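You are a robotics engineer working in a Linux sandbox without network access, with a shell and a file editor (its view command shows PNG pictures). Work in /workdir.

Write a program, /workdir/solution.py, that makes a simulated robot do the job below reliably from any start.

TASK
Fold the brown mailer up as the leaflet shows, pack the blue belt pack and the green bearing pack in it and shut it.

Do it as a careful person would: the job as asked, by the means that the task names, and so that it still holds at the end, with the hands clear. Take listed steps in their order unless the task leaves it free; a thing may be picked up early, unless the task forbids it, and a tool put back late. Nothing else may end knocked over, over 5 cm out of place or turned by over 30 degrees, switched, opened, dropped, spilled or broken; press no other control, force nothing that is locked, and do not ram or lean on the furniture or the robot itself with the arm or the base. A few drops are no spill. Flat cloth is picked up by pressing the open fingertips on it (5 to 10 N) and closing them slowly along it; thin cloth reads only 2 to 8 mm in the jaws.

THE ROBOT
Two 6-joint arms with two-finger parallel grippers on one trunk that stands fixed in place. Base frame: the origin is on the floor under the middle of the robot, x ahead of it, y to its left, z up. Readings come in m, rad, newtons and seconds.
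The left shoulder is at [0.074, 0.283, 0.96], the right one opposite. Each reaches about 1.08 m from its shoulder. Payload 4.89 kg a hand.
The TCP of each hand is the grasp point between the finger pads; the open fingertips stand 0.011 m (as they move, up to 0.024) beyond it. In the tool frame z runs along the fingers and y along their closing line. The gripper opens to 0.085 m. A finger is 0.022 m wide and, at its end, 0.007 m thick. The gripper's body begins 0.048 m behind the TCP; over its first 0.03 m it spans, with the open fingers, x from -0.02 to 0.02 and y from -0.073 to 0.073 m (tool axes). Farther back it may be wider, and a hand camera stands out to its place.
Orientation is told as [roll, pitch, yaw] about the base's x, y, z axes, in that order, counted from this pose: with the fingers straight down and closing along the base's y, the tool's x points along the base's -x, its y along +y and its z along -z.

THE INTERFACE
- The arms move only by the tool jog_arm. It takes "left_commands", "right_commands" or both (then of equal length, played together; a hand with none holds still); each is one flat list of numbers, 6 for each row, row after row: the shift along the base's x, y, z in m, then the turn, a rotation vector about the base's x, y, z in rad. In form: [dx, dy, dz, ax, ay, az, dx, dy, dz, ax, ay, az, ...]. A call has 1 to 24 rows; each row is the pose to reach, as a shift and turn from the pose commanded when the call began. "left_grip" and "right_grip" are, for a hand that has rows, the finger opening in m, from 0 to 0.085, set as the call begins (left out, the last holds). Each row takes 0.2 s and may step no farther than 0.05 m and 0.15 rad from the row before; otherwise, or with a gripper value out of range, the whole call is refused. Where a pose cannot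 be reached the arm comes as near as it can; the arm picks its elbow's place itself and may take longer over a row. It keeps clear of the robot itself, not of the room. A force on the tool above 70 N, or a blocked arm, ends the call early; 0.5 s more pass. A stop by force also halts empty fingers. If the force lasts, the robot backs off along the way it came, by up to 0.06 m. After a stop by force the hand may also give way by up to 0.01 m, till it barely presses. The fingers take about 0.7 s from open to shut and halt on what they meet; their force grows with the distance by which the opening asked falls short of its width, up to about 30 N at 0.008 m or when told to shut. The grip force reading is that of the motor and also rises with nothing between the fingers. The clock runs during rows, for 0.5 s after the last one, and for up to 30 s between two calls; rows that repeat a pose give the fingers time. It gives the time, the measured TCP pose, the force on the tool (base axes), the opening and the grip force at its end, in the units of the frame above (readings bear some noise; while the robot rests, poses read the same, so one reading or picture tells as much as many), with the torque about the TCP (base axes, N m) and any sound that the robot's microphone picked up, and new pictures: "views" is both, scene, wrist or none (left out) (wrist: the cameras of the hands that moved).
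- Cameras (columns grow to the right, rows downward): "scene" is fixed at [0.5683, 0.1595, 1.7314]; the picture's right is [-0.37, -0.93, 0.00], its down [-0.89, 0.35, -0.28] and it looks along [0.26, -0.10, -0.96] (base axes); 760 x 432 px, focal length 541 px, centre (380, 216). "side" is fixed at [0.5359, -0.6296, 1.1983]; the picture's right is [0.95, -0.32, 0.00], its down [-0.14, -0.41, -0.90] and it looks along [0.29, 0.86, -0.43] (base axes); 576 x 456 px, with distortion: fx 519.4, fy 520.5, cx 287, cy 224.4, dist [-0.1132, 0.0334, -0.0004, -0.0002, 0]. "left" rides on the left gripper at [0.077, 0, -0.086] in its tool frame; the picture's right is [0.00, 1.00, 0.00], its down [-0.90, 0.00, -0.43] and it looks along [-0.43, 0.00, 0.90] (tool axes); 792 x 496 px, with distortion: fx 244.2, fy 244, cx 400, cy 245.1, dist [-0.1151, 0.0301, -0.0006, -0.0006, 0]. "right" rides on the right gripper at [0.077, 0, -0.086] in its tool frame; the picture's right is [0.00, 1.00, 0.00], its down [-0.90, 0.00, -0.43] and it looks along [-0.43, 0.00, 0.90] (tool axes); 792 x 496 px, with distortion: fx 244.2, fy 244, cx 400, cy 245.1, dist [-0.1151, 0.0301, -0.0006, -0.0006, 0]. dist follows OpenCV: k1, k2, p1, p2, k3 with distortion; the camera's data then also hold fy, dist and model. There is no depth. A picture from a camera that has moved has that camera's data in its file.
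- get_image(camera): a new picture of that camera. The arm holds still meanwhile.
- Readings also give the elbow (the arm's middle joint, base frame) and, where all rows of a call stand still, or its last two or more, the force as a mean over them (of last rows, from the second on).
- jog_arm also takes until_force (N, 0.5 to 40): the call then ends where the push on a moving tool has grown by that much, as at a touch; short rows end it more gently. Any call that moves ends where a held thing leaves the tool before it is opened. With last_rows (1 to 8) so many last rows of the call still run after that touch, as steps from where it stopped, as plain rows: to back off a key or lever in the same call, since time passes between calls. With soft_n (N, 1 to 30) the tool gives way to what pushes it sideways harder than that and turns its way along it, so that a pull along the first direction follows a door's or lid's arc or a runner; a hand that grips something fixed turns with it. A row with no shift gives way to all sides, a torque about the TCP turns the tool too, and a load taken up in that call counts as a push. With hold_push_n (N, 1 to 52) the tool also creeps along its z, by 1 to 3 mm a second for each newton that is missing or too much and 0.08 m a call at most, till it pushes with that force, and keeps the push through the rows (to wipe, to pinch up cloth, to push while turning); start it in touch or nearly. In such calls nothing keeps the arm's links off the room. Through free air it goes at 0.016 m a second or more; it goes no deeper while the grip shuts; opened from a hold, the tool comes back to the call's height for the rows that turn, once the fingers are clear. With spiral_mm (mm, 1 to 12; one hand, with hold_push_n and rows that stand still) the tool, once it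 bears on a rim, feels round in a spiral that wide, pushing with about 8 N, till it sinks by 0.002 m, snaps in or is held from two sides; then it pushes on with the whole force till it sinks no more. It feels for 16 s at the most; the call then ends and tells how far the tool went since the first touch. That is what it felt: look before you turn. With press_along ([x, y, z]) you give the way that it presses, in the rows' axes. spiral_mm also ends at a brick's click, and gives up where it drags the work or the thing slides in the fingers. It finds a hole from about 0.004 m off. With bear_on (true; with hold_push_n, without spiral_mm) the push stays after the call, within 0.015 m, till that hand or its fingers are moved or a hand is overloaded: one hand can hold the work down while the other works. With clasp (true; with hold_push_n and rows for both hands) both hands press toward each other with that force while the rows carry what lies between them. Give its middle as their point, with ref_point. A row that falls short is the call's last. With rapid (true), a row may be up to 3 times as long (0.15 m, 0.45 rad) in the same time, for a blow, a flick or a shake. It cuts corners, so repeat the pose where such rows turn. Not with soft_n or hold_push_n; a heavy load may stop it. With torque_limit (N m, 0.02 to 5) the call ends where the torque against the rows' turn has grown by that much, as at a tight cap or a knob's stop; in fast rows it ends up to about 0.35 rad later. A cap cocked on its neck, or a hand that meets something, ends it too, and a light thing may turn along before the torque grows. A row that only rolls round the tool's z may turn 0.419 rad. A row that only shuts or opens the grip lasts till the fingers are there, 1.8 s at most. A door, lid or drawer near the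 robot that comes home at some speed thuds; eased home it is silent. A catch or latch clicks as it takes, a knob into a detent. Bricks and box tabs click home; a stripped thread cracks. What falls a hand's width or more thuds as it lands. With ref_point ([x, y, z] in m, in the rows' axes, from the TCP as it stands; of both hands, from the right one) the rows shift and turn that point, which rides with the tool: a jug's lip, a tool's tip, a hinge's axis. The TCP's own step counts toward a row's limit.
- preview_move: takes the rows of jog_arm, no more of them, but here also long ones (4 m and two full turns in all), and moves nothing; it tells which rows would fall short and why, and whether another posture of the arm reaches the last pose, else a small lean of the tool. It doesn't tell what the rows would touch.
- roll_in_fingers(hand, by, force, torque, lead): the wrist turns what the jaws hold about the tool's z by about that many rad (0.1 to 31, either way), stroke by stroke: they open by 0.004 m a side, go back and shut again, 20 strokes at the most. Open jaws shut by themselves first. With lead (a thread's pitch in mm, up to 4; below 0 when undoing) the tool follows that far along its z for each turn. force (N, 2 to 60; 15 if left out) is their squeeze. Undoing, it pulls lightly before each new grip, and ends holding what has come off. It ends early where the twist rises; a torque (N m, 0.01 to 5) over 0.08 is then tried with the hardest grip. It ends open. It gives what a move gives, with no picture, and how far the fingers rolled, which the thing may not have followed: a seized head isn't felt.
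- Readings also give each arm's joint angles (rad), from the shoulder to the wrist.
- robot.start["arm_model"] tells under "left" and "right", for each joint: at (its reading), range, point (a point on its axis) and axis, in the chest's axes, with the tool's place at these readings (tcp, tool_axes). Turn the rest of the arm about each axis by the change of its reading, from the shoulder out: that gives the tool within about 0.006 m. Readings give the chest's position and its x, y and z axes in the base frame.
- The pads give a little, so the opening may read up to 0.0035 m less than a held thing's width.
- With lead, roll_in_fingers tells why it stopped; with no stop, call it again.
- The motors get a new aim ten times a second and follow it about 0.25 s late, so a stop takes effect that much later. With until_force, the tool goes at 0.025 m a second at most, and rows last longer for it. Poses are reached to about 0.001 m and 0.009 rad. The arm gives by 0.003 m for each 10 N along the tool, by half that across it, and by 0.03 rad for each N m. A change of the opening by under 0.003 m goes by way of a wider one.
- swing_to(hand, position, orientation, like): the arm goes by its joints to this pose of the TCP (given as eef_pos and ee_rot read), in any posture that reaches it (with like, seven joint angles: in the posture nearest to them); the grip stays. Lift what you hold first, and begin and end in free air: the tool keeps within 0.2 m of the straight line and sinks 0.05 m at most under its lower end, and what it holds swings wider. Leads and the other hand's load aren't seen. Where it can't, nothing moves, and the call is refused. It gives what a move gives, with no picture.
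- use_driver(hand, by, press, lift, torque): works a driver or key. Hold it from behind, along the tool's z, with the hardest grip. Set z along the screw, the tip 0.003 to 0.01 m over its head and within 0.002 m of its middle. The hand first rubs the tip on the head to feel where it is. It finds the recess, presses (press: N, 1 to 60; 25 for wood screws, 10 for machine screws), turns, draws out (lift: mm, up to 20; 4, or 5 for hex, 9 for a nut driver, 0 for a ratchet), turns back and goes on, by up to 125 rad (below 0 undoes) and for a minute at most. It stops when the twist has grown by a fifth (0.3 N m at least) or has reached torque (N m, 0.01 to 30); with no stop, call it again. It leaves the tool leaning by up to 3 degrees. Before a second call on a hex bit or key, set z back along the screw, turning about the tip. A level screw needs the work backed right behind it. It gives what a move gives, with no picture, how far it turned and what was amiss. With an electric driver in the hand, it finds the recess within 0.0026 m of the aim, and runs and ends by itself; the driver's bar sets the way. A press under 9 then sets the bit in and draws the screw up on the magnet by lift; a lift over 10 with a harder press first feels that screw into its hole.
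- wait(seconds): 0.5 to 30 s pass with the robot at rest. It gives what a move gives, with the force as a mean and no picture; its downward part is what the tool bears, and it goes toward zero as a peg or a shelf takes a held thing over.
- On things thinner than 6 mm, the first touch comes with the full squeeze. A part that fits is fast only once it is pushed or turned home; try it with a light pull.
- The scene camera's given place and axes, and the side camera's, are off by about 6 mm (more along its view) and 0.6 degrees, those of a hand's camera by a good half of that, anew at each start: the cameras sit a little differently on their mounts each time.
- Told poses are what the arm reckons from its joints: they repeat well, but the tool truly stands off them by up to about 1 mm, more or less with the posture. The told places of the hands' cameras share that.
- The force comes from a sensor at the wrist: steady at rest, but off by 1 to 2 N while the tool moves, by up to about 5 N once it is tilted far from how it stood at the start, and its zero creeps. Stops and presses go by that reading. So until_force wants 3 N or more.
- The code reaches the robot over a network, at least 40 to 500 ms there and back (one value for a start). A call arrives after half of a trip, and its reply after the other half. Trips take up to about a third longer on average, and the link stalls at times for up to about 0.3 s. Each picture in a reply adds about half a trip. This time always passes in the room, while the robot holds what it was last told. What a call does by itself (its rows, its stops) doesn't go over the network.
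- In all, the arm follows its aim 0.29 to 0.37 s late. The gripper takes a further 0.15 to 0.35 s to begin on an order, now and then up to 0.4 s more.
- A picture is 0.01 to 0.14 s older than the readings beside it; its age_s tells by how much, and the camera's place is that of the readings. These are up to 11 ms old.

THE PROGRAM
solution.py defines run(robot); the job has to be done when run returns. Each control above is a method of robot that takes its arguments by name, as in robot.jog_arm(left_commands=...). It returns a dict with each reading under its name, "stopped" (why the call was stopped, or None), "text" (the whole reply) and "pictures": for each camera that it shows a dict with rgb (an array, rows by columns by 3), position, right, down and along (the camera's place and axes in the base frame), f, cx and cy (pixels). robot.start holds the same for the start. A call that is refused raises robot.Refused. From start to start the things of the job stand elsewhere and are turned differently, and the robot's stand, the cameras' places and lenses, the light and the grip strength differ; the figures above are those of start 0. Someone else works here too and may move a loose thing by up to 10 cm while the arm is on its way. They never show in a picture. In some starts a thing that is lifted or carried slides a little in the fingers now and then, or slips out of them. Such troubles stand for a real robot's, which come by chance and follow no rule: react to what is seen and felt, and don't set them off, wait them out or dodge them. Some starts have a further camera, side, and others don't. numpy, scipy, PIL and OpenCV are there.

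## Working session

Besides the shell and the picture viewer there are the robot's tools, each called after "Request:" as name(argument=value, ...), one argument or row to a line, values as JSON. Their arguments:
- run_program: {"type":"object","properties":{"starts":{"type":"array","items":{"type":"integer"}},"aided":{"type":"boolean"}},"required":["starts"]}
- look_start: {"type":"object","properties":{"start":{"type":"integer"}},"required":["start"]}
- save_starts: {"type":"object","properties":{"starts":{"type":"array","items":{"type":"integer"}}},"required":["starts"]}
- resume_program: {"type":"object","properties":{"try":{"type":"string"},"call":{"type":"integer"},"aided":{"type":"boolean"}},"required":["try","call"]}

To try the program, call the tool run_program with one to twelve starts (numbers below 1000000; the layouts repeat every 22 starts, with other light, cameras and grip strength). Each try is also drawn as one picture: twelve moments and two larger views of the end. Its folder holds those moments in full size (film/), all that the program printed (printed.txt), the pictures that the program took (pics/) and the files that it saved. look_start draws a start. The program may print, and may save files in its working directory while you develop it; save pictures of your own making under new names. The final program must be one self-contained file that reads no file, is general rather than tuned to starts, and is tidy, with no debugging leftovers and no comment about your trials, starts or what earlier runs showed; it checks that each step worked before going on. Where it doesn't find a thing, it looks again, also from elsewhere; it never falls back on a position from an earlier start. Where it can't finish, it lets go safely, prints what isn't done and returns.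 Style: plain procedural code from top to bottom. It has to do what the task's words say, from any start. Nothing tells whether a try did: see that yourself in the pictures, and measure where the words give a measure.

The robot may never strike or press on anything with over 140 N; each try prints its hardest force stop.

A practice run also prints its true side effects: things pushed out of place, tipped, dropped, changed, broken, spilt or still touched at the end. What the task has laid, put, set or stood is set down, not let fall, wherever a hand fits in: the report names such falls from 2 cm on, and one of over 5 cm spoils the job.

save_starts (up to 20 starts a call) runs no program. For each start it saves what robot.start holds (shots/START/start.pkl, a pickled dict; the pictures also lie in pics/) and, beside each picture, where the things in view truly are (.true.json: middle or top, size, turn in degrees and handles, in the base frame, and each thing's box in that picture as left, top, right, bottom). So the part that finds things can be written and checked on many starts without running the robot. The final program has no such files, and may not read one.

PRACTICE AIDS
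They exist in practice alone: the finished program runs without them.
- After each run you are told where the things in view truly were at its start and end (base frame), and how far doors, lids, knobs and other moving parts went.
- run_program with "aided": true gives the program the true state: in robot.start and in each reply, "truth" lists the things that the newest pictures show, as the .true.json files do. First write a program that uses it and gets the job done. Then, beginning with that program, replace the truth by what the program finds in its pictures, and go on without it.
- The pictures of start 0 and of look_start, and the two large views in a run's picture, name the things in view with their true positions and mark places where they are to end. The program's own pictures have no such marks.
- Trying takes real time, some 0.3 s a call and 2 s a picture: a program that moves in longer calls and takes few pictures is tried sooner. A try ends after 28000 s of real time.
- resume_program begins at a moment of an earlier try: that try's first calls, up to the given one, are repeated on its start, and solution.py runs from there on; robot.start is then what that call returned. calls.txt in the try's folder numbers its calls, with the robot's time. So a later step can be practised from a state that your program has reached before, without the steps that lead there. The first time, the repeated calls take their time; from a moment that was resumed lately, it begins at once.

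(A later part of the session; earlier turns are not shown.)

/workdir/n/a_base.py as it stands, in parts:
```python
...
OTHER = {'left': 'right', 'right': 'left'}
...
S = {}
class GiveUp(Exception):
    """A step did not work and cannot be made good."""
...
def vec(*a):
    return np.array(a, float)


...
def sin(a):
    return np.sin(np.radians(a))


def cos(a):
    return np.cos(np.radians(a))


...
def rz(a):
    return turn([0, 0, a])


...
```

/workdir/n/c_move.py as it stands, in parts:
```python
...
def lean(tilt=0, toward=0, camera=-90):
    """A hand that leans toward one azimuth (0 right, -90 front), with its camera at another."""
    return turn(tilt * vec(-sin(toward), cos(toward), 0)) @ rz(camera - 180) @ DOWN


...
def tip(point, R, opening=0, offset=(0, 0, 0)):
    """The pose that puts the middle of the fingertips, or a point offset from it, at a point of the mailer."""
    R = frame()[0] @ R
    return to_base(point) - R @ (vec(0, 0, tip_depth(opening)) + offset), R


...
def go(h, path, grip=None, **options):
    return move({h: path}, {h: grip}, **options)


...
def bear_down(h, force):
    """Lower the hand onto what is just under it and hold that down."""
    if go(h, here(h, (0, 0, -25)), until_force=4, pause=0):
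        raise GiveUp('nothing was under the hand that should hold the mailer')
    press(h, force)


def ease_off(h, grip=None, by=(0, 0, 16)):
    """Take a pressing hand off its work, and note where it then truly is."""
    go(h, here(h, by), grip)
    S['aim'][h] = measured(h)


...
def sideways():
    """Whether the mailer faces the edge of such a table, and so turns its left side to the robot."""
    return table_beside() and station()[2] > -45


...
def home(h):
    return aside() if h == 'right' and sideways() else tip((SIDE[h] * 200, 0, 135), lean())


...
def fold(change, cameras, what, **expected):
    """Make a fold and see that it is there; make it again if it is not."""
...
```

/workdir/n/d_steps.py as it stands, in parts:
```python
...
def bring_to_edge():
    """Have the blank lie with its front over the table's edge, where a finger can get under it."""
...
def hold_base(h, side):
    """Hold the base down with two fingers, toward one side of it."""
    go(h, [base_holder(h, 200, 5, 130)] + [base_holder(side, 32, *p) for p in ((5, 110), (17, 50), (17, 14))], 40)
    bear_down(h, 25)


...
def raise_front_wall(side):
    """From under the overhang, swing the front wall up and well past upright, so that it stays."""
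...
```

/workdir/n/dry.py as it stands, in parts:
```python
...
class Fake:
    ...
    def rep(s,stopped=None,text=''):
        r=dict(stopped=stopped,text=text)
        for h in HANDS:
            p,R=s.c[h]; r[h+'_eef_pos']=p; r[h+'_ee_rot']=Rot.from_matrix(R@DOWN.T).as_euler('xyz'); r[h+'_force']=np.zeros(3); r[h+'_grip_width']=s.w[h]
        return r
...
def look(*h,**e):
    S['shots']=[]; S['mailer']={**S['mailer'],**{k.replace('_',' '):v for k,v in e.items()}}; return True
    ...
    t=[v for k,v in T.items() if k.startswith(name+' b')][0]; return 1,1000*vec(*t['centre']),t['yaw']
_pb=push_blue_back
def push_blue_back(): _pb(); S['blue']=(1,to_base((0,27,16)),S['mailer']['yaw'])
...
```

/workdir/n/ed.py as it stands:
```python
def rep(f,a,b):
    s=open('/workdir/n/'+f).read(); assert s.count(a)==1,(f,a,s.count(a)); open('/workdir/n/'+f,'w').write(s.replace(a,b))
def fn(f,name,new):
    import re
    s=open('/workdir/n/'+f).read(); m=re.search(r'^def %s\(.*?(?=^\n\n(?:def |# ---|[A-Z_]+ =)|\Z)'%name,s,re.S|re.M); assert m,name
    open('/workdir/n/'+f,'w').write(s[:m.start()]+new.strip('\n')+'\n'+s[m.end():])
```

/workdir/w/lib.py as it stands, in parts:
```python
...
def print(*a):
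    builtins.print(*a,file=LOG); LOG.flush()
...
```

Request:
run_program(
  starts=[144,119],
  aided=true,
)

```text
start 144: the program ran to its end; ended at 97 s after 51 calls; force stops 0; side effects: mailer is still touched; picture: runs/058_start144/film.png
truly, at the start (base frame, m): brown mailer middle [0.603, 0.123, 0.741], turned -2.0 degrees; blue belt pack middle [0.333, 0.224, 0.748], turned 170.0 degrees; brown mailer inside top [0.603, 0.127, 0.743], turned -2.0 degrees; green bearing pack middle [0.798, 0.315, 0.748], turned -20.0 degrees; brown mailer front wall middle [0.6, 0.038, 0.741], turned to 0.0 degrees (shut 90.0, open 0.0); brown mailer left lid wing middle [0.506, 0.298, 0.741], turned to 0.0 degrees (shut 90.0, open 0.0); mailer leaflet middle [0.58, 0.52, 0.883], turned 0.0 degrees; brown mailer left front ear middle [0.485, 0.044, 0.741], turned to -0.0 degrees (shut 90.0, open 0.0); brown mailer left back ear middle [0.491, 0.212, 0.741], turned to 0.0 degrees (shut 90.0, open 0.0); brown mailer right front ear middle [0.715, 0.035, 0.741], turned to -0.0 degrees (shut 90.0, open 0.0); brown mailer lid middle [0.609, 0.293, 0.741], turned to -0.0 degrees (shut 90.0, open 0.0); brown mailer tuck flap middle [0.612, 0.373, 0.741], turned to -0.0 degrees (shut 90.0, open 0.0); brown mailer left outer wall middle [0.481, 0.128, 0.741], turned to -0.0 degrees (shut 90.0, open 0.0); brown mailer left wall top middle [0.448, 0.129, 0.741], turned to 0.0 degrees (shut 90.0, open 0.0); brown mailer back wall middle [0.606, 0.209, 0.741], turned to -0.0 degrees (shut 90.0, open 0.0); brown mailer left inner wall middle [0.417, 0.13, 0.741], turned to 0.0 degrees (shut 90.0, open 0.0)
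truly, at the end (base frame, m): brown mailer middle [0.722, 0.038, 0.741], turned -1.0 degrees; blue belt pack middle [0.333, 0.224, 0.748], turned 170.0 degrees; brown mailer inside top [0.722, 0.042, 0.743], turned -1.0 degrees; green bearing pack middle [0.833, 0.311, 0.748], turned 4.0 degrees; brown mailer back wall middle [0.723, 0.122, 0.751], turned to 19.0 degrees (shut 90.0, open 0.0); brown mailer front wall middle [0.721, -0.024, 0.77], turned to 79.4 degrees (shut 90.0, open 0.0); brown mailer right outer wall middle [0.844, 0.036, 0.742], turned to 0.2 degrees (shut 90.0, open 0.0); brown mailer right back ear middle [0.838, 0.119, 0.75], turned to -0.0 degrees (shut 90.0, open 0.0); brown mailer right front ear middle [0.835, -0.03, 0.768], turned to -11.3 degrees (shut 90.0, open 0.0); brown mailer right wall top middle [0.877, 0.036, 0.742], turned to 0.1 degrees (shut 90.0, open 0.0); brown mailer lid middle [0.724, 0.202, 0.777], turned to -0.8 degrees (shut 90.0, open 0.0); brown mailer left inner wall middle [0.535, 0.041, 0.742], turned to 0.0 degrees (shut 90.0, open 0.0); brown mailer left front ear middle [0.606, -0.027, 0.768], turned to -11.3 degrees (shut 90.0, open 0.0); brown mailer left wall top middle [0.567, 0.04, 0.742], turned to 0.1 degrees (shut 90.0, open 0.0); brown mailer right inner wall middle [0.908, 0.035, 0.742], turned to 0.0 degrees (shut 90.0, open 0.0); brown mailer left outer wall middle [0.599, 0.04, 0.742], turned to 0.1 degrees (shut 90.0, open 0.0)
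truly, parts that move: brown mailer front wall turns from 90 (shut) to 0 (open) degrees: 0 at the start, -1.4 to 143.6 on the way, 79.4 at the end; brown mailer left lid wing turns from 90 (shut) to 0 (open) degrees: 0 at the start, 0 to 43.2 on the way, 43.1 at the end; brown mailer left front ear turns from 90 (shut) to 0 (open) degrees: -0 at the start, -23.5 to 0.1 on the way, -11.3 at the end; brown mailer left back ear turns from 90 (shut) to 0 (open) degrees: 0 at the start, 0 to 0 on the way, 0 at the end; brown mailer right front ear turns from 90 (shut) to 0 (open) degrees: -0 at the start, -23.5 to -0 on the way, -11.3 at the end; brown mailer lid turns from 90 (shut) to 0 (open) degrees: -0 at the start, -0.8 to 5.3 on the way, -0.8 at the end; brown mailer tuck flap turns from 90 (shut) to 0 (open) degrees: -0 at the start, -0 to -0 on the way, -0 at the end; brown mailer left outer wall turns from 90 (shut) to 0 (open) degrees: -0 at the start, -0 to 0.1 on the way, 0.1 at the end

start 119: the program ran to its end; ended at 124 s after 62 calls; force stops 0; side effects: mailer is still touched; picture: runs/058_start119/film.png
truly, at the start (base frame, m): brown mailer middle [0.621, 0.149, 0.741], turned 31.0 degrees; blue belt pack middle [0.287, 0.276, 0.748], turned -105.0 degrees; brown mailer inside top [0.619, 0.152, 0.743], turned 31.0 degrees; green bearing pack middle [0.871, 0.414, 0.748], turned -163.0 degrees; mailer leaflet middle [0.58, 0.52, 0.883], turned 0.0 degrees; brown mailer tuck flap middle [0.493, 0.363, 0.741], turned to -0.0 degrees (shut 90.0, open 0.0); brown mailer lid middle [0.534, 0.294, 0.741], turned to -0.0 degrees (shut 90.0, open 0.0); brown mailer right lid wing middle [0.622, 0.348, 0.741], turned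 to 0.0 degrees (shut 90.0, open 0.0); brown mailer left front ear middle [0.566, 0.018, 0.741], turned to -0.0 degrees (shut 90.0, open 0.0); brown mailer left outer wall middle [0.516, 0.086, 0.741], turned to -0.0 degrees (shut 90.0, open 0.0); brown mailer left wall top middle [0.488, 0.069, 0.741], turned to 0.0 degrees (shut 90.0, open 0.0); brown mailer left lid wing middle [0.445, 0.242, 0.741], turned to 0.0 degrees (shut 90.0, open 0.0); brown mailer left inner wall middle [0.461, 0.053, 0.741], turned to 0.0 degrees (shut 90.0, open 0.0); brown mailer front wall middle [0.665, 0.076, 0.741], turned to 0.0 degrees (shut 90.0, open 0.0); brown mailer back wall middle [0.577, 0.222, 0.741], turned to -0.0 degrees (shut 90.0, open 0.0); brown mailer left back ear middle [0.48, 0.162, 0.741], turned to 0.0 degrees (shut 90.0, open 0.0)
truly, at the end (base frame, m): brown mailer middle [0.723, 0.037, 0.741], turned -1.0 degrees; blue belt pack middle [0.287, 0.276, 0.748], turned -105.0 degrees; brown mailer inside top [0.723, 0.041, 0.743], turned -1.0 degrees; green bearing pack middle [0.871, 0.414, 0.748], turned -163.0 degrees; brown mailer back wall middle [0.724, 0.122, 0.75], turned to 17.3 degrees (shut 90.0, open 0.0); brown mailer front wall middle [0.723, -0.024, 0.77], turned to 79.6 degrees (shut 90.0, open 0.0); brown mailer right outer wall middle [0.846, 0.036, 0.742], turned to 0.2 degrees (shut 90.0, open 0.0); brown mailer right back ear middle [0.839, 0.119, 0.75], turned to -0.0 degrees (shut 90.0, open 0.0); brown mailer right front ear middle [0.837, -0.03, 0.768], turned to -11.6 degrees (shut 90.0, open 0.0); brown mailer right wall top middle [0.878, 0.036, 0.742], turned to 0.5 degrees (shut 90.0, open 0.0); brown mailer lid middle [0.725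, 0.202, 0.774], turned to -0.9 degrees (shut 90.0, open 0.0); brown mailer left inner wall middle [0.537, 0.039, 0.742], turned to 0.0 degrees (shut 90.0, open 0.0); brown mailer left front ear middle [0.608, -0.028, 0.768], turned to -11.6 degrees (shut 90.0, open 0.0); brown mailer left outer wall middle [0.601, 0.039, 0.742], turned to 0.2 degrees (shut 90.0, open 0.0); brown mailer left wall top middle [0.568, 0.039, 0.742], turned to 0.3 degrees (shut 90.0, open 0.0); brown mailer right inner wall middle [0.91, 0.035, 0.742], turned to -0.0 degrees (shut 90.0, open 0.0)
truly, parts that move: brown mailer tuck flap turns from 90 (shut) to 0 (open) degrees: -0 at the start, -0 to -0 on the way, -0 at the end; brown mailer lid turns from 90 (shut) to 0 (open) degrees: -0 at the start, -0.9 to 5.1 on the way, -0.9 at the end; brown mailer right lid wing turns from 90 (shut) to 0 (open) degrees: 0 at the start, 0 to 0 on the way, 0 at the end; brown mailer left front ear turns from 90 (shut) to 0 (open) degrees: -0 at the start, -23.4 to -0 on the way, -11.6 at the end; brown mailer left outer wall turns from 90 (shut) to 0 (open) degrees: -0 at the start, -0 to 0.2 on the way, 0.2 at the end; brown mailer left wall top turns from 90 (shut) to 0 (open) degrees: 0 at the start, 0 to 0.4 on the way, 0.3 at the end; brown mailer left lid wing turns from 90 (shut) to 0 (open) degrees: 0 at the start, 0 to 40.6 on the way, 40.5 at the end; brown mailer left inner wall turns from 90 (shut) to 0 (open) degrees: 0 at the start, 0 to 0 on the way, 0 at the end
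```

```bash
cd /workdir; for s in 144 119; do grep "raise_back\|LOOK\|GIVE" runs/058_start$s/log.txt | tail -n +9| cut -c1-220; echo; done
```

```text
#30 51s raise_back_wall R(-9.9 -1.3 28.4) F(-0 -1 -2) w60.3/0   >#31 off(-0.7 -3.9 -0.9 t12) front=-1 back=-1
#32 53s bear/raise_back_wall R(-9.3 -1.4 15.1) F(-0 -1 -1) w60.3/0 TOUCH
#33 55s pres/raise_back_wall R(-9.2 -0.7 11.0) F(-2 3 27) w62.5/4 
#34 60s raise_back_wall L(-72.1 -11.7 97.9) F(0 -0 -0) w0.0/19   >#35 off(-0.5 -3.5 -1.0 t0) front=-1 back=19 lw=43
#36 63s raise_back_wall L(-71.6 -35.3 75.4) F(0 -1 -0) w0.0/20   >#37 off(-0.3 -3.5 -1.0 t0) front=-1 back=19
#38 68s raise_back_wall L(-199.9 -0.5 134.9) F(-0 1 -0) w0.0/19   >#39 off(-0.1 -3.5 -0.9 t0) front=-1 back=19
#40 71s ease/raise_back_wall R(-9.8 -2.1 14.1) F(0 -1 -2) w64.0/0 
#41 74s raise_back_wall R(149.4 -144.2 108.9) F(-0 -1 -2) w64.0/0   >#42 off(-0.1 -3.8 -0.9 t0) front=-1 lw=43
   LOOK #43 fold_walls ok=1 a=0.70 (721 39 -0.8) off(0.3 -1.1 0.2 t0) front=-1 lw=43(18)
   LOOK #51 fold_walls ok=1 a=0.44 (722 33 -2.1) off(-0.1 5.3 1.4 t0) front=79 back=19(72) lfe=-11(-0) rfe=-11(-0)

#35 65s raise_back_wall R(-0.1 -94.0 -14.9) F(-3 -5 -1) w60.8/0   >#36 off(0.2 -1.6 -0.2 t20) front=-1 back=-0
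#37 68s raise_back_wall L(-110.8 175.0 14.2) F(1 0 -1) w0.0/33   >#38 off(0.2 -1.8 -0.2 t20) front=-1 back=-0
#39 70s raise_back_wall R(0.0 -93.8 18.8) F(-3 -5 -2) w60.8/0   >#40 off(0.4 -1.0 -0.4 t12) front=-1 back=-0
#41 73s raise_back_wall R(-9.8 -1.6 28.5) F(-3 -6 -1) w60.5/0   >#42 off(1.6 -2.6 -0.7 t12) front=-1 back=-0
#43 76s bear/raise_back_wall R(-9.9 -1.7 14.5) F(-3 -6 -1) w60.8/0 TOUCH
#44 79s pres/raise_back_wall R(-9.3 -0.9 11.2) F(-8 -2 27) w61.1/7 
#45 84s raise_back_wall L(-73.2 -10.9 98.1) F(1 -0 -1) w0.0/32   >#46 off(2.0 -2.2 -0.7 t0) front=-1 back=17 lw=41
#47 86s raise_back_wall L(-72.7 -35.1 75.3) F(2 0 -1) w0.0/33   >#48 off(2.0 -2.2 -0.7 t0) front=-1 back=17
#49 92s raise_back_wall L(-201.0 0.6 135.0) F(-0 -0 -0) w0.0/33   >#50 off(2.0 -2.2 -0.7 t0) front=-1 back=17
#51 95s ease/raise_back_wall R(-9.9 -2.3 14.0) F(-4 -5 -1) w64.5/0 
#52 98s raise_back_wall R(150.1 -144.5 109.6) F(-4 -5 -1) w64.5/0   >#53 off(2.3 -2.5 -0.9 t0) front=-1 lw=40
   LOOK #54 fold_walls ok=1 a=0.67 (722 38 -0.4) off(1.3 -1.0 -0.2 t0) front=-1 lw=40(18)
   LOOK #62 fold_walls ok=1 a=0.43 (721 31 -1.7) off(2.0 5.8 1.1 t0) front=80(76) back=17(72) lfe=-12(-0) rfe=-12(-0)
```

```bash
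cd /workdir; python3 - <<'E'
import glob,re,numpy as np
o=[]
for f in sorted(glob.glob('runs/05[0-2]*/log.txt')+glob.glob('runs/04[3-9]*/log.txt')):
    L=[l for l in open(f) if 'raise_back_wall L(' in l]
    if len(L)>=4:
        F=[np.array(re.search(r'F\((.*?)\)',l)[1].split(),float) for l in L[2:4]]; o.append(round(np.linalg.norm(F[1]-F[0])))
print(sorted(o))
exec(open('/workdir/n/ed.py').read())
fn('d_steps.py','raise_back_wall','''
def raise_back_wall():
    """Tip the blank over the table's edge, slip a finger under the lid and swing the back wall up. True if felt."""
    tilt, roll = (53, 28) if sideways() else (63, 0)
    under = lambda swing=0: lean(tilt, 180 - swing, -swing) @ rz(roll)
    slip_in = lambda x: [tip((-150, 175, 42), under()), tip((x, 175, 14), under())]
    holder = lambda x, y, z: tip((x, y, z), lean(52, -90), 60, (11, 0, 0))

    def arc(a, x=-72):
        swing, gap = np.interp(a, [30, 90], [0, 20]), np.interp(a, [10, 60, 140], [12, 9, 10])
        return tip((x, 56.5 + 118 * cos(a) + gap * sin(a), 1.5 + 118 * sin(a) - gap * cos(a)), under(swing))

    go('right', [holder(0, -100, 70), holder(0, -100, 25)], 60, pause=0)
    go('left', tip((-175, 175, 67), under()), pause=0)
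    go('right', holder(0, -100, -24), step=8)
    go('left', slip_in(-110 if sideways() else -72), step=20, pause=0)
    go('right', holder(0, -100, 10), step=8, pause=0)
    go('right', [holder(0, -100, 55), holder(-10, -8, 55), holder(-10, -8, 20)], pause=0)
    bear_down('right', 28)
    if sideways():    # the steeper hand would wedge the blank aside, so it first makes room by lifting the wing
        go('left', [arc(a, -110) for a in range(20, 81, 10)] + [arc(70, -160), arc(40, -160)], pause=0)
        go('left', slip_in(-72), step=20, pause=0)
    go('left', [arc(a) for a in range(20, 131, 10)])
    unloaded = vec(*S['reply']['left_force'])
    go('left', [arc(a) for a in (135, 140, 143, 146)], pause=2)
    felt = np.linalg.norm(S['reply']['left_force'] - unloaded) > 4
    go('left', [arc(a) for a in range(130, 49, -10)] + [tip((-190, 135, 100), under(20)), home('left')])
    ease_off('right', 64)
    go('right', [holder(-10, -8, 50), holder(0, -130, 80), holder(150, -150, 100)])
    return felt
''')
fn('d_steps.py','fold_walls','''
def fold_walls():
    side, wing = ('left', 42) if sideways() else ('right', 18)
    for _ in range(3):
        bring_to_edge()
        if raise_back_wall() and look('left', back=72, left_wing=wing):
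            break
        look()
    else:
        raise GiveUp('the back wall would not fold')
    hold_base('left', OTHER[side])
    fold(lambda: raise_front_wall(side), ['right'], 'the front wall', front=80)
''')
E
W=1 timeout 100 python3 n/dry.py 12 2>&1 | tail; sed -n 1,25p runs/052_start112/log.txt | grep raise_back
```

```text
[29, 29, 31, 31, 31, 31, 32, 32, 32, 32, 32, 33, 33, 33, 33, 33, 33, 33, 33, 34, 34, 34, 34, 34, 34, 34, 34, 34, 34, 35, 35, 35, 35, 35, 35, 35, 35, 35, 35, 35, 35, 35, 35, 35, 35, 36, 36, 37, 37, 37]
START 12
The mailer is not folded, packed or shut: the back wall would not fold.
  t 150 calls 57
#20 35s raise_back_wall R(0.3 -94.0 33.8) F(-0 -4 2) w60.0/0 
#21 39s raise_back_wall L(-175.8 174.5 67.0) F(-2 2 1) w0.0/26 
#22 42s raise_back_wall R(0.3 -93.6 -15.0) F(1 -3 3) w60.0/0 
#23 44s raise_back_wall L(-72.1 174.2 13.9) F(-3 3 0) w0.0/25 
#24 46s raise_back_wall R(0.3 -93.3 18.5) F(0 -4 2) w60.0/0 
#25 48s raise_back_wall R(-9.7 -2.0 28.3) F(0 -4 2) w60.0/0 
#26 50s bear/raise_back_wall R(-9.6 -1.8 17.4) F(-0 -4 2) w60.0/0 TOUCH
#27 52s pres/raise_back_wall R(-10.2 -0.2 10.8) F(3 -2 23) w61.2/4 
```

```bash
cd /workdir; sed -i "s/- unloaded) > 4/- unloaded) > 10/" n/d_steps.py; python3 - <<'E'
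exec(open('/workdir/n/ed.py').read())
rep('dry.py',"_pb=push_blue_back","_rb=raise_back_wall\ndef raise_back_wall(): _rb(); return True\n_pb=push_blue_back")
E
W=1 timeout 100 python3 n/dry.py 12,0 2>&1 | tail -20; awk 'length>120' n/[a-d]_*.py; ./mk watch=raise_back_wall stop=prepare_sides
```

```text
START 12
   blue [-116. -282.] 80 ['right', -180, 0, 'stow', 0, 8, 45, 67, 80]
   green [-207.  183.] 70 ['left', -270, 0, 'stow', 0, 4, 75, 85, 70]
The mailer is folded, packed and shut.
  t 499 calls 203
     hold_base l box=0.01 @25 [32 20 24] q[ 15  51  73 127  83 105]
     fold_ear r arm=0.01 @34 [-197   97  126] q[ 54  44  89 150 137 -53]
START 0
   blue [-282.   76.] 10 ['left', -180, 0, 'stow', 0, 8, 45, 67, 10]
   green [282. 102.] -86 ['right', -90, 0, 'stow', 0, 4, 75, 85, -86]
The mailer is folded, packed and shut.
  t 441 calls 184
     raise_front_wall r arm=0.01 @27 [ 62 -43  48] q[ 38  48 105 191 116  29]
          beam=0.01 @26 [  62 -167   -5] q[ 47  50 116 201 121  37]
     fold_ear r arm=0.01 @35 [70 39 53] q[ 20  45  93 157  70  20]
     fold_ear l arm=0.01 @46 [-70  39  53] q[  1  36 108 157  65   1]
UNDEFINED _AID in jog_arm
UNDEFINED _AID in _look
```

Request:
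run_program(
  starts=[144,119],
  aided=true,
)

```text
start 144: the program ran to its end; ended at 233 s after 108 calls; force stops 0; side effects: none; picture: runs/059_start144/film.png
truly, at the start (base frame, m): brown mailer middle [0.603, 0.123, 0.741], turned -2.0 degrees; blue belt pack middle [0.333, 0.224, 0.748], turned 170.0 degrees; brown mailer inside top [0.603, 0.127, 0.743], turned -2.0 degrees; green bearing pack middle [0.798, 0.315, 0.748], turned -20.0 degrees; brown mailer front wall middle [0.6, 0.038, 0.741], turned to 0.0 degrees (shut 90.0, open 0.0); brown mailer left lid wing middle [0.506, 0.298, 0.741], turned to 0.0 degrees (shut 90.0, open 0.0); mailer leaflet middle [0.58, 0.52, 0.883], turned 0.0 degrees; brown mailer left front ear middle [0.485, 0.044, 0.741], turned to -0.0 degrees (shut 90.0, open 0.0); brown mailer left back ear middle [0.491, 0.212, 0.741], turned to 0.0 degrees (shut 90.0, open 0.0); brown mailer right front ear middle [0.715, 0.035, 0.741], turned to -0.0 degrees (shut 90.0, open 0.0); brown mailer lid middle [0.609, 0.293, 0.741], turned to -0.0 degrees (shut 90.0, open 0.0); brown mailer tuck flap middle [0.612, 0.373, 0.741], turned to -0.0 degrees (shut 90.0, open 0.0); brown mailer left outer wall middle [0.481, 0.128, 0.741], turned to -0.0 degrees (shut 90.0, open 0.0); brown mailer left wall top middle [0.448, 0.129, 0.741], turned to 0.0 degrees (shut 90.0, open 0.0); brown mailer back wall middle [0.606, 0.209, 0.741], turned to -0.0 degrees (shut 90.0, open 0.0); brown mailer left inner wall middle [0.417, 0.13, 0.741], turned to 0.0 degrees (shut 90.0, open 0.0)
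truly, at the end (base frame, m): brown mailer middle [0.62, 0.11, 0.741], turned -74.0 degrees; blue belt pack middle [0.333, 0.224, 0.748], turned 170.0 degrees; brown mailer inside top [0.624, 0.111, 0.743], turned -74.0 degrees; green bearing pack middle [0.833, 0.31, 0.748], turned 4.0 degrees; brown mailer left inner wall middle [0.575, 0.271, 0.799], turned to 1.2 degrees (shut 90.0, open 0.0); brown mailer right lid wing middle [0.72, 0.038, 0.855], turned to 47.9 degrees (shut 90.0, open 0.0); brown mailer left wall top middle [0.582, 0.248, 0.778], turned to 1.2 degrees (shut 90.0, open 0.0); brown mailer left lid wing middle [0.669, 0.226, 0.854], turned to 41.5 degrees (shut 90.0, open 0.0); brown mailer right inner wall middle [0.671, -0.069, 0.742], turned to -0.1 degrees (shut 90.0, open 0.0); brown mailer right wall top middle [0.662, -0.039, 0.742], turned to -0.1 degrees (shut 90.0, open 0.0); brown mailer left outer wall middle [0.589, 0.223, 0.759], turned to 36.9 degrees (shut 90.0, open 0.0); brown mailer right back ear middle [0.685, 0.033, 0.775], turned to 85.1 degrees (shut 90.0, open 0.0); brown mailer right front ear middle [0.61, 0.011, 0.773], turned to 83.8 degrees (shut 90.0, open 0.0); brown mailer left back ear middle [0.635, 0.211, 0.775], turned to 82.3 degrees (shut 90.0, open 0.0); brown mailer right outer wall middle [0.653, -0.008, 0.742], turned to 0.1 degrees (shut 90.0, open 0.0); brown mailer left front ear middle [0.56, 0.188, 0.773], turned to 86.7 degrees (shut 90.0, open 0.0)
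truly, parts that move: brown mailer front wall turns from 90 (shut) to 0 (open) degrees: 0 at the start, -1.4 to 144.3 on the way, 80 at the end; brown mailer left lid wing turns from 90 (shut) to 0 (open) degrees: 0 at the start, 0 to 81.1 on the way, 41.5 at the end; brown mailer left front ear turns from 90 (shut) to 0 (open) degrees: -0 at the start, -24.7 to 159.5 on the way, 86.7 at the end; brown mailer left back ear turns from 90 (shut) to 0 (open) degrees: 0 at the start, -7.4 to 158.7 on the way, 82.3 at the end; brown mailer right front ear turns from 90 (shut) to 0 (open) degrees: -0 at the start, -24.7 to 160.9 on the way, 83.8 at the end; brown mailer lid turns from 90 (shut) to 0 (open) degrees: -0 at the start, -9.1 to 6.2 on the way, -0.8 at the end; brown mailer tuck flap turns from 90 (shut) to 0 (open) degrees: -0 at the start, -0 to -0 on the way, -0 at the end; brown mailer left outer wall turns from 90 (shut) to 0 (open) degrees: -0 at the start, -0 to 80.6 on the way, 36.9 at the end

start 119: the program ran to its end; ended at 244 s after 104 calls; force stops 0; side effects: none; picture: runs/059_start119/film.png
truly, at the start (base frame, m): brown mailer middle [0.621, 0.149, 0.741], turned 31.0 degrees; blue belt pack middle [0.287, 0.276, 0.748], turned -105.0 degrees; brown mailer inside top [0.619, 0.152, 0.743], turned 31.0 degrees; green bearing pack middle [0.871, 0.414, 0.748], turned -163.0 degrees; mailer leaflet middle [0.58, 0.52, 0.883], turned 0.0 degrees; brown mailer tuck flap middle [0.493, 0.363, 0.741], turned to -0.0 degrees (shut 90.0, open 0.0); brown mailer lid middle [0.534, 0.294, 0.741], turned to -0.0 degrees (shut 90.0, open 0.0); brown mailer right lid wing middle [0.622, 0.348, 0.741], turned to 0.0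 degrees (shut 90.0, open 0.0); brown mailer left front ear middle [0.566, 0.018, 0.741], turned to -0.0 degrees (shut 90.0, open 0.0); brown mailer left outer wall middle [0.516, 0.086, 0.741], turned to -0.0 degrees (shut 90.0, open 0.0); brown mailer left wall top middle [0.488, 0.069, 0.741], turned to 0.0 degrees (shut 90.0, open 0.0); brown mailer left lid wing middle [0.445, 0.242, 0.741], turned to 0.0 degrees (shut 90.0, open 0.0); brown mailer left inner wall middle [0.461, 0.053, 0.741], turned to 0.0 degrees (shut 90.0, open 0.0); brown mailer front wall middle [0.665, 0.076, 0.741], turned to 0.0 degrees (shut 90.0, open 0.0); brown mailer back wall middle [0.577, 0.222, 0.741], turned to -0.0 degrees (shut 90.0, open 0.0); brown mailer left back ear middle [0.48, 0.162, 0.741], turned to 0.0 degrees (shut 90.0, open 0.0)
truly, at the end (base frame, m): brown mailer middle [0.621, 0.11, 0.741], turned -75.0 degrees; blue belt pack middle [0.287, 0.276, 0.748], turned -105.0 degrees; brown mailer inside top [0.625, 0.111, 0.743], turned -75.0 degrees; green bearing pack middle [0.871, 0.414, 0.748], turned -163.0 degrees; brown mailer left inner wall middle [0.578, 0.274, 0.795], turned to 1.3 degrees (shut 90.0, open 0.0); brown mailer right lid wing middle [0.717, 0.035, 0.855], turned to 45.2 degrees (shut 90.0, open 0.0); brown mailer left lid wing middle [0.669, 0.224, 0.855], turned to 40.1 degrees (shut 90.0, open 0.0); brown mailer left wall top middle [0.585, 0.25, 0.776], turned to 1.2 degrees (shut 90.0, open 0.0); brown mailer right inner wall middle [0.668, -0.071, 0.742], turned to -0.0 degrees (shut 90.0, open 0.0); brown mailer right wall top middle [0.66, -0.04, 0.742], turned to 0.0 degrees (shut 90.0, open 0.0); brown mailer left outer wall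 middle [0.592, 0.224, 0.758], turned to 34.3 degrees (shut 90.0, open 0.0); brown mailer right back ear middle [0.683, 0.031, 0.775], turned to 83.6 degrees (shut 90.0, open 0.0); brown mailer right front ear middle [0.609, 0.012, 0.773], turned to 86.3 degrees (shut 90.0, open 0.0); brown mailer left back ear middle [0.637, 0.211, 0.775], turned to 80.9 degrees (shut 90.0, open 0.0); brown mailer left front ear middle [0.562, 0.191, 0.773], turned to 83.1 degrees (shut 90.0, open 0.0); brown mailer right outer wall middle [0.652, -0.008, 0.742], turned to 0.1 degrees (shut 90.0, open 0.0)
truly, parts that move: brown mailer tuck flap turns from 90 (shut) to 0 (open) degrees: -0 at the start, -0 to -0 on the way, -0 at the end; brown mailer lid turns from 90 (shut) to 0 (open) degrees: -0 at the start, -9.9 to 6.1 on the way, -0.7 at the end; brown mailer right lid wing turns from 90 (shut) to 0 (open) degrees: 0 at the start, 0 to 81.5 on the way, 45.2 at the end; brown mailer left front ear turns from 90 (shut) to 0 (open) degrees: -0 at the start, -24.7 to 157.9 on the way, 83.1 at the end; brown mailer left outer wall turns from 90 (shut) to 0 (open) degrees: -0 at the start, -0 to 79.9 on the way, 34.3 at the end; brown mailer left wall top turns from 90 (shut) to 0 (open) degrees: 0 at the start, 0 to 5.2 on the way, 1.2 at the end; brown mailer left lid wing turns from 90 (shut) to 0 (open) degrees: 0 at the start, 0 to 79.7 on the way, 40.1 at the end; brown mailer left inner wall turns from 90 (shut) to 0 (open) degrees: 0 at the start, 0 to 4.3 on the way, 1.3 at the end
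```

```bash
cd /workdir; for s in 144 119; do grep "raise_back\|LOOK\|GIVE\|leant" runs/059_start$s/log.txt | tail -n +9| cut -c1-220; echo; done
```

```text
#30 51s raise_back_wall R(-10.0 -1.4 29.2) F(0 -1 -1) w60.3/0   >#31 off(-0.8 -4.2 -0.9 t12) front=-1 back=-1
#32 53s bear/raise_back_wall R(-9.6 -1.1 15.4) F(0 -1 -2) w60.3/1 TOUCH
#33 56s pres/raise_back_wall R(-9.1 -0.3 11.0) F(-2 2 27) w62.5/4 
#34 59s raise_back_wall L(-160.3 153.5 69.2) F(-0 -1 -0) w0.0/19   >#35 off(0.0 -3.6 -1.0 t0) front=-1 back=18 lw=13
#36 62s raise_back_wall L(-74.6 176.0 14.9) F(-8 3 1) w0.0/20   >#37 off(3.6 -10.4 -6.3 t0) front=-1 back=8 lw=38
#38 67s raise_back_wall L(-72.4 -11.9 98.4) F(-0 -0 1) w0.0/19   >#39 off(5.6 -10.8 -8.5 t0) front=-1 back=126 lid=6 lw=17
#40 69s raise_back_wall L(-72.7 -27.4 87.9) F(-8 23 26) w0.0/19   >#41 off(6.0 -12.9 -6.8 t0) front=-1 back=138 lid=-5 lbe=-7 lw=30 rbe=-7
#42 75s raise_back_wall L(-199.4 0.1 134.4) F(-0 1 -1) w0.0/19   >#43 off(5.9 -13.2 -6.9 t0) front=-1 back=73 lw=17
#44 78s ease/raise_back_wall R(-10.1 -2.2 12.0) F(-0 -1 -2) w64.4/0 
#45 81s raise_back_wall R(149.5 -144.1 109.3) F(-1 -1 -2) w64.4/0   >#46 off(6.6 -13.3 -6.8 t0) front=-1 lw=17
   LOOK #47 fold_walls ok=1 a=0.88 (729 30 -6.3) off(0.6 -1.5 -0.1 t0) front=-1 lw=17(42)
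   LOOK #55 fold_walls ok=1 a=0.69 (728 28 -6.2) off(0.8 0.7 -0.3 t0) front=80 back=71 lfe=-11(-0) lw=17(41) rfe=-11(0)
   LOOK #59 fold_ears ok=0 a=0.83 (729 28 -6.3) off(0.7 1.1 -0.2 t0) front=72 back=71 lfe=82(-0) rfe=-11(0)
   LOOK #63 fold_ears ok=1 a=0.80 (730 28 -6.2) off(-0.4 0.5 -0.3 t0) front=71(73) back=71 rfe=-11(0)
   LOOK #67 fold_ears ok=1 a=0.86 (731 28 -6.5) off(-1.2 0.4 0.0 t0) front=71 back=66 lw=42(47) rfe=-11(0)
   LOOK #71 lift_side ok=1 a=0.88 (731 29 -6.0) off(-1.0 -0.8 -0.4 t0) front=71 back=66 rfe=-11(0)
   LOOK #76 fold_all_ears ok=1 a=0.81 (731 29 -6.5) off(-0.8 -1.0 0.2 t0) front=71 back=66 lo=38 lw=42 rfe=-11(0)
   LOOK #85 turn_mailer ok=1 a=0.79 (620 110 -74.4) off(-1.2 -1.0 -0.1 t0) lo=37 lw=42 rfe=-11(0)
   LOOK #92 fold_ears ok=1 a=0.78 (620 109 -74.6) off(-1.8 -0.7 0.1 t0) front=71 back=65 lo=37 lw=42
   LOOK #97 fold_ears ok=1 a=0.81 (621 112 -74.7) off(0.4 -1.4 -0.0 t0) front=71 back=62 lo=37 lw=42 rw=48
   LOOK #108 fold_all_ears ok=1 a=0.91 (621 110 -74.3) off(-0.3 -1.2 -0.1 t0) lo=37 lw=42 rw=48

#30 56s raise_back_wall R(-10.4 -1.0 28.3) F(-3 -5 -1) w60.1/0   >#31 off(0.6 -2.0 -0.6 t12) front=-1 back=-0
#32 59s bear/raise_back_wall R(-9.9 -1.3 14.8) F(-3 -5 -1) w60.1/0 TOUCH
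#33 61s pres/raise_back_wall R(-9.6 -0.5 10.9) F(-7 -2 28) w61.7/5 
#34 64s raise_back_wall L(-160.3 153.5 71.0) F(2 -1 -1) w0.0/33   >#35 off(1.4 -1.6 -0.6 t0) front=-1 back=18 lw=13
#36 68s raise_back_wall L(-74.0 177.2 15.2) F(-6 6 1) w0.0/33   >#37 off(5.0 -8.6 -6.2 t0) front=-1 back=9 lw=38
#38 74s raise_back_wall L(-72.1 -11.3 98.7) F(0 0 -1) w0.0/33   >#39 off(7.0 -8.8 -8.1 t0) front=-1 back=126 lid=6 lw=18
#40 76s raise_back_wall L(-72.5 -27.2 87.8) F(-5 24 24) w0.0/33   >#41 off(6.9 -10.8 -6.2 t0) front=-1 back=139 lid=-5 lbe=-8 lw=32 rbe=-8
#42 82s raise_back_wall L(-199.3 -0.2 135.3) F(0 -0 0) w0.0/33   >#43 off(7.0 -10.8 -6.2 t0) front=-1 back=74 lw=18
#44 85s ease/raise_back_wall R(-10.6 -2.5 13.4) F(-3 -5 -1) w64.5/0 
#45 88s raise_back_wall R(150.2 -144.3 109.6) F(-4 -6 -1) w64.5/0   >#46 off(8.0 -11.2 -6.4 t0) front=-1 lw=18
   LOOK #47 fold_walls ok=1 a=0.84 (726 29 -6.2) off(2.1 -0.6 -0.2 t0) front=-1 lw=18(42)
   LOOK #55 fold_walls ok=1 a=0.68 (725 27 -6.2) off(3.2 2.0 -0.3 t0) front=80 back=73 lfe=-12(-0) lw=18(42) rfe=-12(-0)
   LOOK #59 fold_ears ok=1 a=0.73 (727 27 -6.4) off(0.8 1.5 -0.1 t0) front=70(79) back=73 rfe=-12(-0)
   LOOK #63 fold_ears ok=1 a=0.86 (728 27 -6.4) off(0.5 2.0 -0.1 t0) front=70 back=66 lw=40(47) rfe=-12(-0)
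   LOOK #67 lift_side ok=1 a=0.89 (728 28 -6.1) off(0.8 0.4 -0.4 t0) front=70 back=66 rfe=-12(-0)
   LOOK #72 fold_all_ears ok=1 a=0.82 (728 29 -6.3) off(0.5 -0.2 -0.1 t0) front=70 back=66 lo=37 lw=40 rfe=-12(-0)
   LOOK #81 turn_mailer ok=1 a=0.74 (620 109 -74.7) off(-0.9 0.9 -0.1 t0) lo=37 lw=40 rfe=-12(-0)
   LOOK #88 fold_ears ok=1 a=0.77 (620 109 -75.0) off(-1.5 1.3 -0.2 t0) front=69 back=65 lo=37 lw=40
   LOOK #93 fold_ears ok=1 a=0.79 (621 111 -75.2) off(0.3 0.3 0.2 t0) front=69 back=64 lo=37(40) lw=40 rw=45
   LOOK #104 fold_all_ears ok=1 a=0.91 (620 110 -75.3) off(-0.2 1.0 -0.0 t0) lo=34 lw=40 rw=45
```

```bash
cd /workdir; cat mk; wc -l n/*.py; grep -n "def raise_back_wall" -A75 n/d_steps.py
```

```text
#!/usr/bin/env python3
# mk [final] [watch=a,b] [stop=step] [resume=run:step]
import sys,re,os,subprocess
os.chdir('/workdir'); o=dict(a.split('=') if '=' in a else (a,1) for a in sys.argv[1:])
s=''.join(open('n/'+f).read() for f in('a_base.py','b_see.py','c_move.py','d_steps.py'))
if 'final' not in o:
    steps=re.findall(r'^        (\w+)\(\)$',s[s.index('def run('):],re.M); steps.remove('let_go'); res=None
    if 'resume' in o:
        r,st=o['resume'].split(':'); l=[l.split() for l in open('runs/%s/states.txt'%r) if l.split()[0]==st][0]; res=(st,int(l[1]),l[2]); print('resume',r,'call',l[1])
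    s+=(open(o['x']).read() if 'x' in o else '')+'\nSTEPNAMES=%r\nWATCH=%r\nSTOP=%r\nRESUME=%r\nAIDED=True\n'%(steps,o.get('watch','').split(','),o.get('stop'),res)+open('n/z_dev.py').read()
open('solution.py','w').write(s); subprocess.run('python3 -m py_compile solution.py; python3 w/chk.py solution.py',shell=True)
    6 n/M.py
   74 n/a_base.py
  398 n/b_see.py
  305 n/c_move.py
    8 n/close.py
  832 n/d_steps.py
   86 n/dry.py
    6 n/ed.py
   12 n/ends.py
   55 n/mc.py
   14 n/mkds.py
   50 n/t.py
   27 n/tl.py
    5 n/tp.py
   91 n/z_dev.py
 1969 total
124:def raise_back_wall():
125-    """Tip the blank over the table's edge, slip a finger under the lid and swing the back wall up. True if felt."""
126-    tilt, roll = (53, 28) if sideways() else (63, 0)
127-    under = lambda swing=0: lean(tilt, 180 - swing, -swing) @ rz(roll)
128-    slip_in = lambda x: [tip((-150, 175, 42), under()), tip((x, 175, 14), under())]
129-    holder = lambda x, y, z: tip((x, y, z), lean(52, -90), 60, (11, 0, 0))
130-
131-    def arc(a, x=-72):
132-        swing, gap = np.interp(a, [30, 90], [0, 20]), np.interp(a, [10, 60, 140], [12, 9, 10])
133-        return tip((x, 56.5 + 118 * cos(a) + gap * sin(a), 1.5 + 118 * sin(a) - gap * cos(a)), under(swing))
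134-
135-    go('right', [holder(0, -100, 70), holder(0, -100, 25)], 60, pause=0)
136-    go('left', tip((-175, 175, 67), under()), pause=0)
137-    go('right', holder(0, -100, -24), step=8)
138-    go('left', slip_in(-110 if sideways() else -72), step=20, pause=0)
139-    go('right', holder(0, -100, 10), step=8, pause=0)
140-    go('right', [holder(0, -100, 55), holder(-10, -8, 55), holder(-10, -8, 20)], pause=0)
141-    bear_down('right', 28)
142-    if sideways():    # the steeper hand would wedge the blank aside, so it first makes room by lifting the wing
143-        go('left', [arc(a, -110) for a in range(20, 81, 10)] + [arc(70, -160), arc(40, -160)], pause=0)
144-        go('left', slip_in(-72), step=20, pause=0)
145-    go('left', [arc(a) for a in range(20, 131, 10)])
146-    unloaded = vec(*S['reply']['left_force'])
147-    go('left', [arc(a) for a in (135, 140, 143, 146)], pause=2)
148-    felt = np.linalg.norm(S['reply']['left_force'] - unloaded) > 10
149-    go('left', [arc(a) for a in range(130, 49, -10)] + [tip((-190, 135, 100), under(20)), home('left')])
150-    ease_off('right', 64)
151-    go('right', [holder(-10, -8, 50), holder(0, -130, 80), holder(150, -150, 100)])
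152-    return felt
153-
154-
155-def base_holder(side, x, y, z):
156-    return tip((SIDE[side] * x, y, z), lean(7 * sideways(), 90), 40)
157-
158-
159-def hold_base(h, side):
160-    """Hold the base down with two fingers, toward one side of it."""
161-    go(h, [base_holder(h, 200, 5, 130)] + [base_holder(side, 32, *p) for p in ((5, 110), (17, 50), (17, 14))], 40)
162-    bear_down(h, 25)
163-
164-
165-def free_base(h, side):
166-    ease_off(h, 44)
167-    go(h, [base_holder(side, 32, 10, 50), base_holder(side, 32, 5, 110), home(h)], 0)
168-
169-
170-def raise_front_wall(side):
171-    """From under the overhang, swing the front wall up and well past upright, so that it stays."""
172-    s = SIDE[side]
173-    finger = lambda x, y, z: tip((s * x, y, z), lean(45, -90))
174-
175-    def arc(a):
176-        r, gap = np.interp(a, [0, 90], [50, 42]), np.interp(a, [0, 45, 90, 135, 180], [15, 13, 9, 2, 9])
177-        return finger(62, -56.5 - r * cos(a) - gap * sin(a), 1.5 + r * sin(a) - gap * cos(a))
178-
179-    go('right', [finger(150 * s, -150, 100), finger(62, -150, 40), finger(62, -150, -22), finger(62, -112, -22)], 0)
180-    go('right', [arc(a) for a in range(10, 161, 10)])
181-    go('right', [arc(a) for a in range(165, 186, 5)], until_force=12, pause=0)
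182-    away = [finger(62, -120, 60), finger(90, -120, 110), tip((s * 190, -30, 130), lean(20, outward(side)))]
183-    go('right', [arc(a) for a in range(165, 59, -15)] + away)
184-
185-
186-def fold_ear(h, side, wall):
187-    """Push an ear round its crease until it nearly lies on its wall; it springs back to square."""
188-    s, end, tilt = SIDE[side], (1 if wall == 'back' else -1), S['mailer'][wall]
189-    up, inward, out = vec(0, end * cos(tilt), sin(tilt)), vec(0, -end * sin(tilt), cos(tilt)), vec(s, 0, 0)
190-    crease = vec(s * 90, end * 56.5, 1.5) + 24 * up
191-
192-    def point(a, gap=10):
193-        return crease + 36 * (cos(a) * out + sin(a) * inward) + gap * (sin(a) * out - cos(a) * inward)
194-
195-    def hand(a):
196-        pitch = np.interp(a, [30, 120], [-end * (95 - tilt), 12 * (end > 0)])
197-        return rx(pitch) @ lean(np.interp(a, [30, 110], [45, 25]), outward(side))
198-
199-    behind = point(0, 28)
```

```bash
cd /workdir; grep -n "def fold_walls" -B2 -A50 n/d_steps.py; grep -n "^def run" -A70 n/d_steps.py
```

```text
692-# ---------------------------------------------------------------- the job
693-
694:def fold_walls():
695-    side, wing = ('left', 42) if sideways() else ('right', 18)
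696-    for _ in range(3):
697-        bring_to_edge()
698-        if raise_back_wall() and look('left', back=72, left_wing=wing):
699-            break
700-        look()
701-    else:
702-        raise GiveUp('the back wall would not fold')
703-    hold_base('left', OTHER[side])
704-    fold(lambda: raise_front_wall(side), ['right'], 'the front wall', front=80)
705-
706-
707-def fold_all_ears():
708-    """Fold the four ears in and lift the left side. A mailer that lies sideways is turned on the way."""
709-    if sideways():
710-        fold_ears('right', 'left')
711-        lift_side('right', 'left')
712-        go('right', home('right'))
713-        free_base('left', 'right')
714-        look()
715-        turn_mailer(STATIONS['right ears'])
716-        h = 'right'
717-    else:
718-        fold_ears('right', 'right')
719-        free_base('left', 'left')
720-        look()
721-        h = 'left'
722-    hold_base(OTHER[h], OTHER[h])
723-    fold_ears(h, h)
724-    if h == 'left':
725-        lift_side(h, h)
726-    right_walls(h)
727-    free_base(OTHER[h], OTHER[h])
728-    look(front=80, back=72)
729-
730-
731-def prepare_sides():
732-    if table_beside():
733-        turn_mailer(STATIONS['left roll'])
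734-    hold_ears('right')
735-    fold(lambda: lean_lid_back('left'), ['left'], 'the lid', lid=-52)
736-
737-
738-def roll_left():
739-    roll_side('left', 'right')
740-    free_ears('right')
741-    if table_beside():
742-        move_box('left', STATIONS['right roll'], hold_push_n=2, press_along=[0, 0, -1])
743-        press('left', 8)
744-        go('right', home('right'))
812:def run(robot):
813-    S.update(robot=robot, reply=robot.start, clicks=0, sag=dict.fromkeys(HANDS, 0.0))
814-    S['aim'] = {h: measured(h) for h in HANDS}
815-    undone = 'folded, packed or shut'
816-    try:
817-        survey()
818-        feel_table()
819-        fold_walls()
820-        fold_all_ears()
821-        prepare_sides()
822-        roll_left()
823-        roll_right()
824-        undone = 'packed or shut'
825-        pack_both()
826-        undone = 'shut'
827-        crease_lid()
828-        shut()
829-        print('The mailer is folded, packed and shut.')
830-    except (GiveUp, robot.Refused) as trouble:
831-        let_go()
832-        print(f'The mailer is not {undone}: {trouble}.')
```

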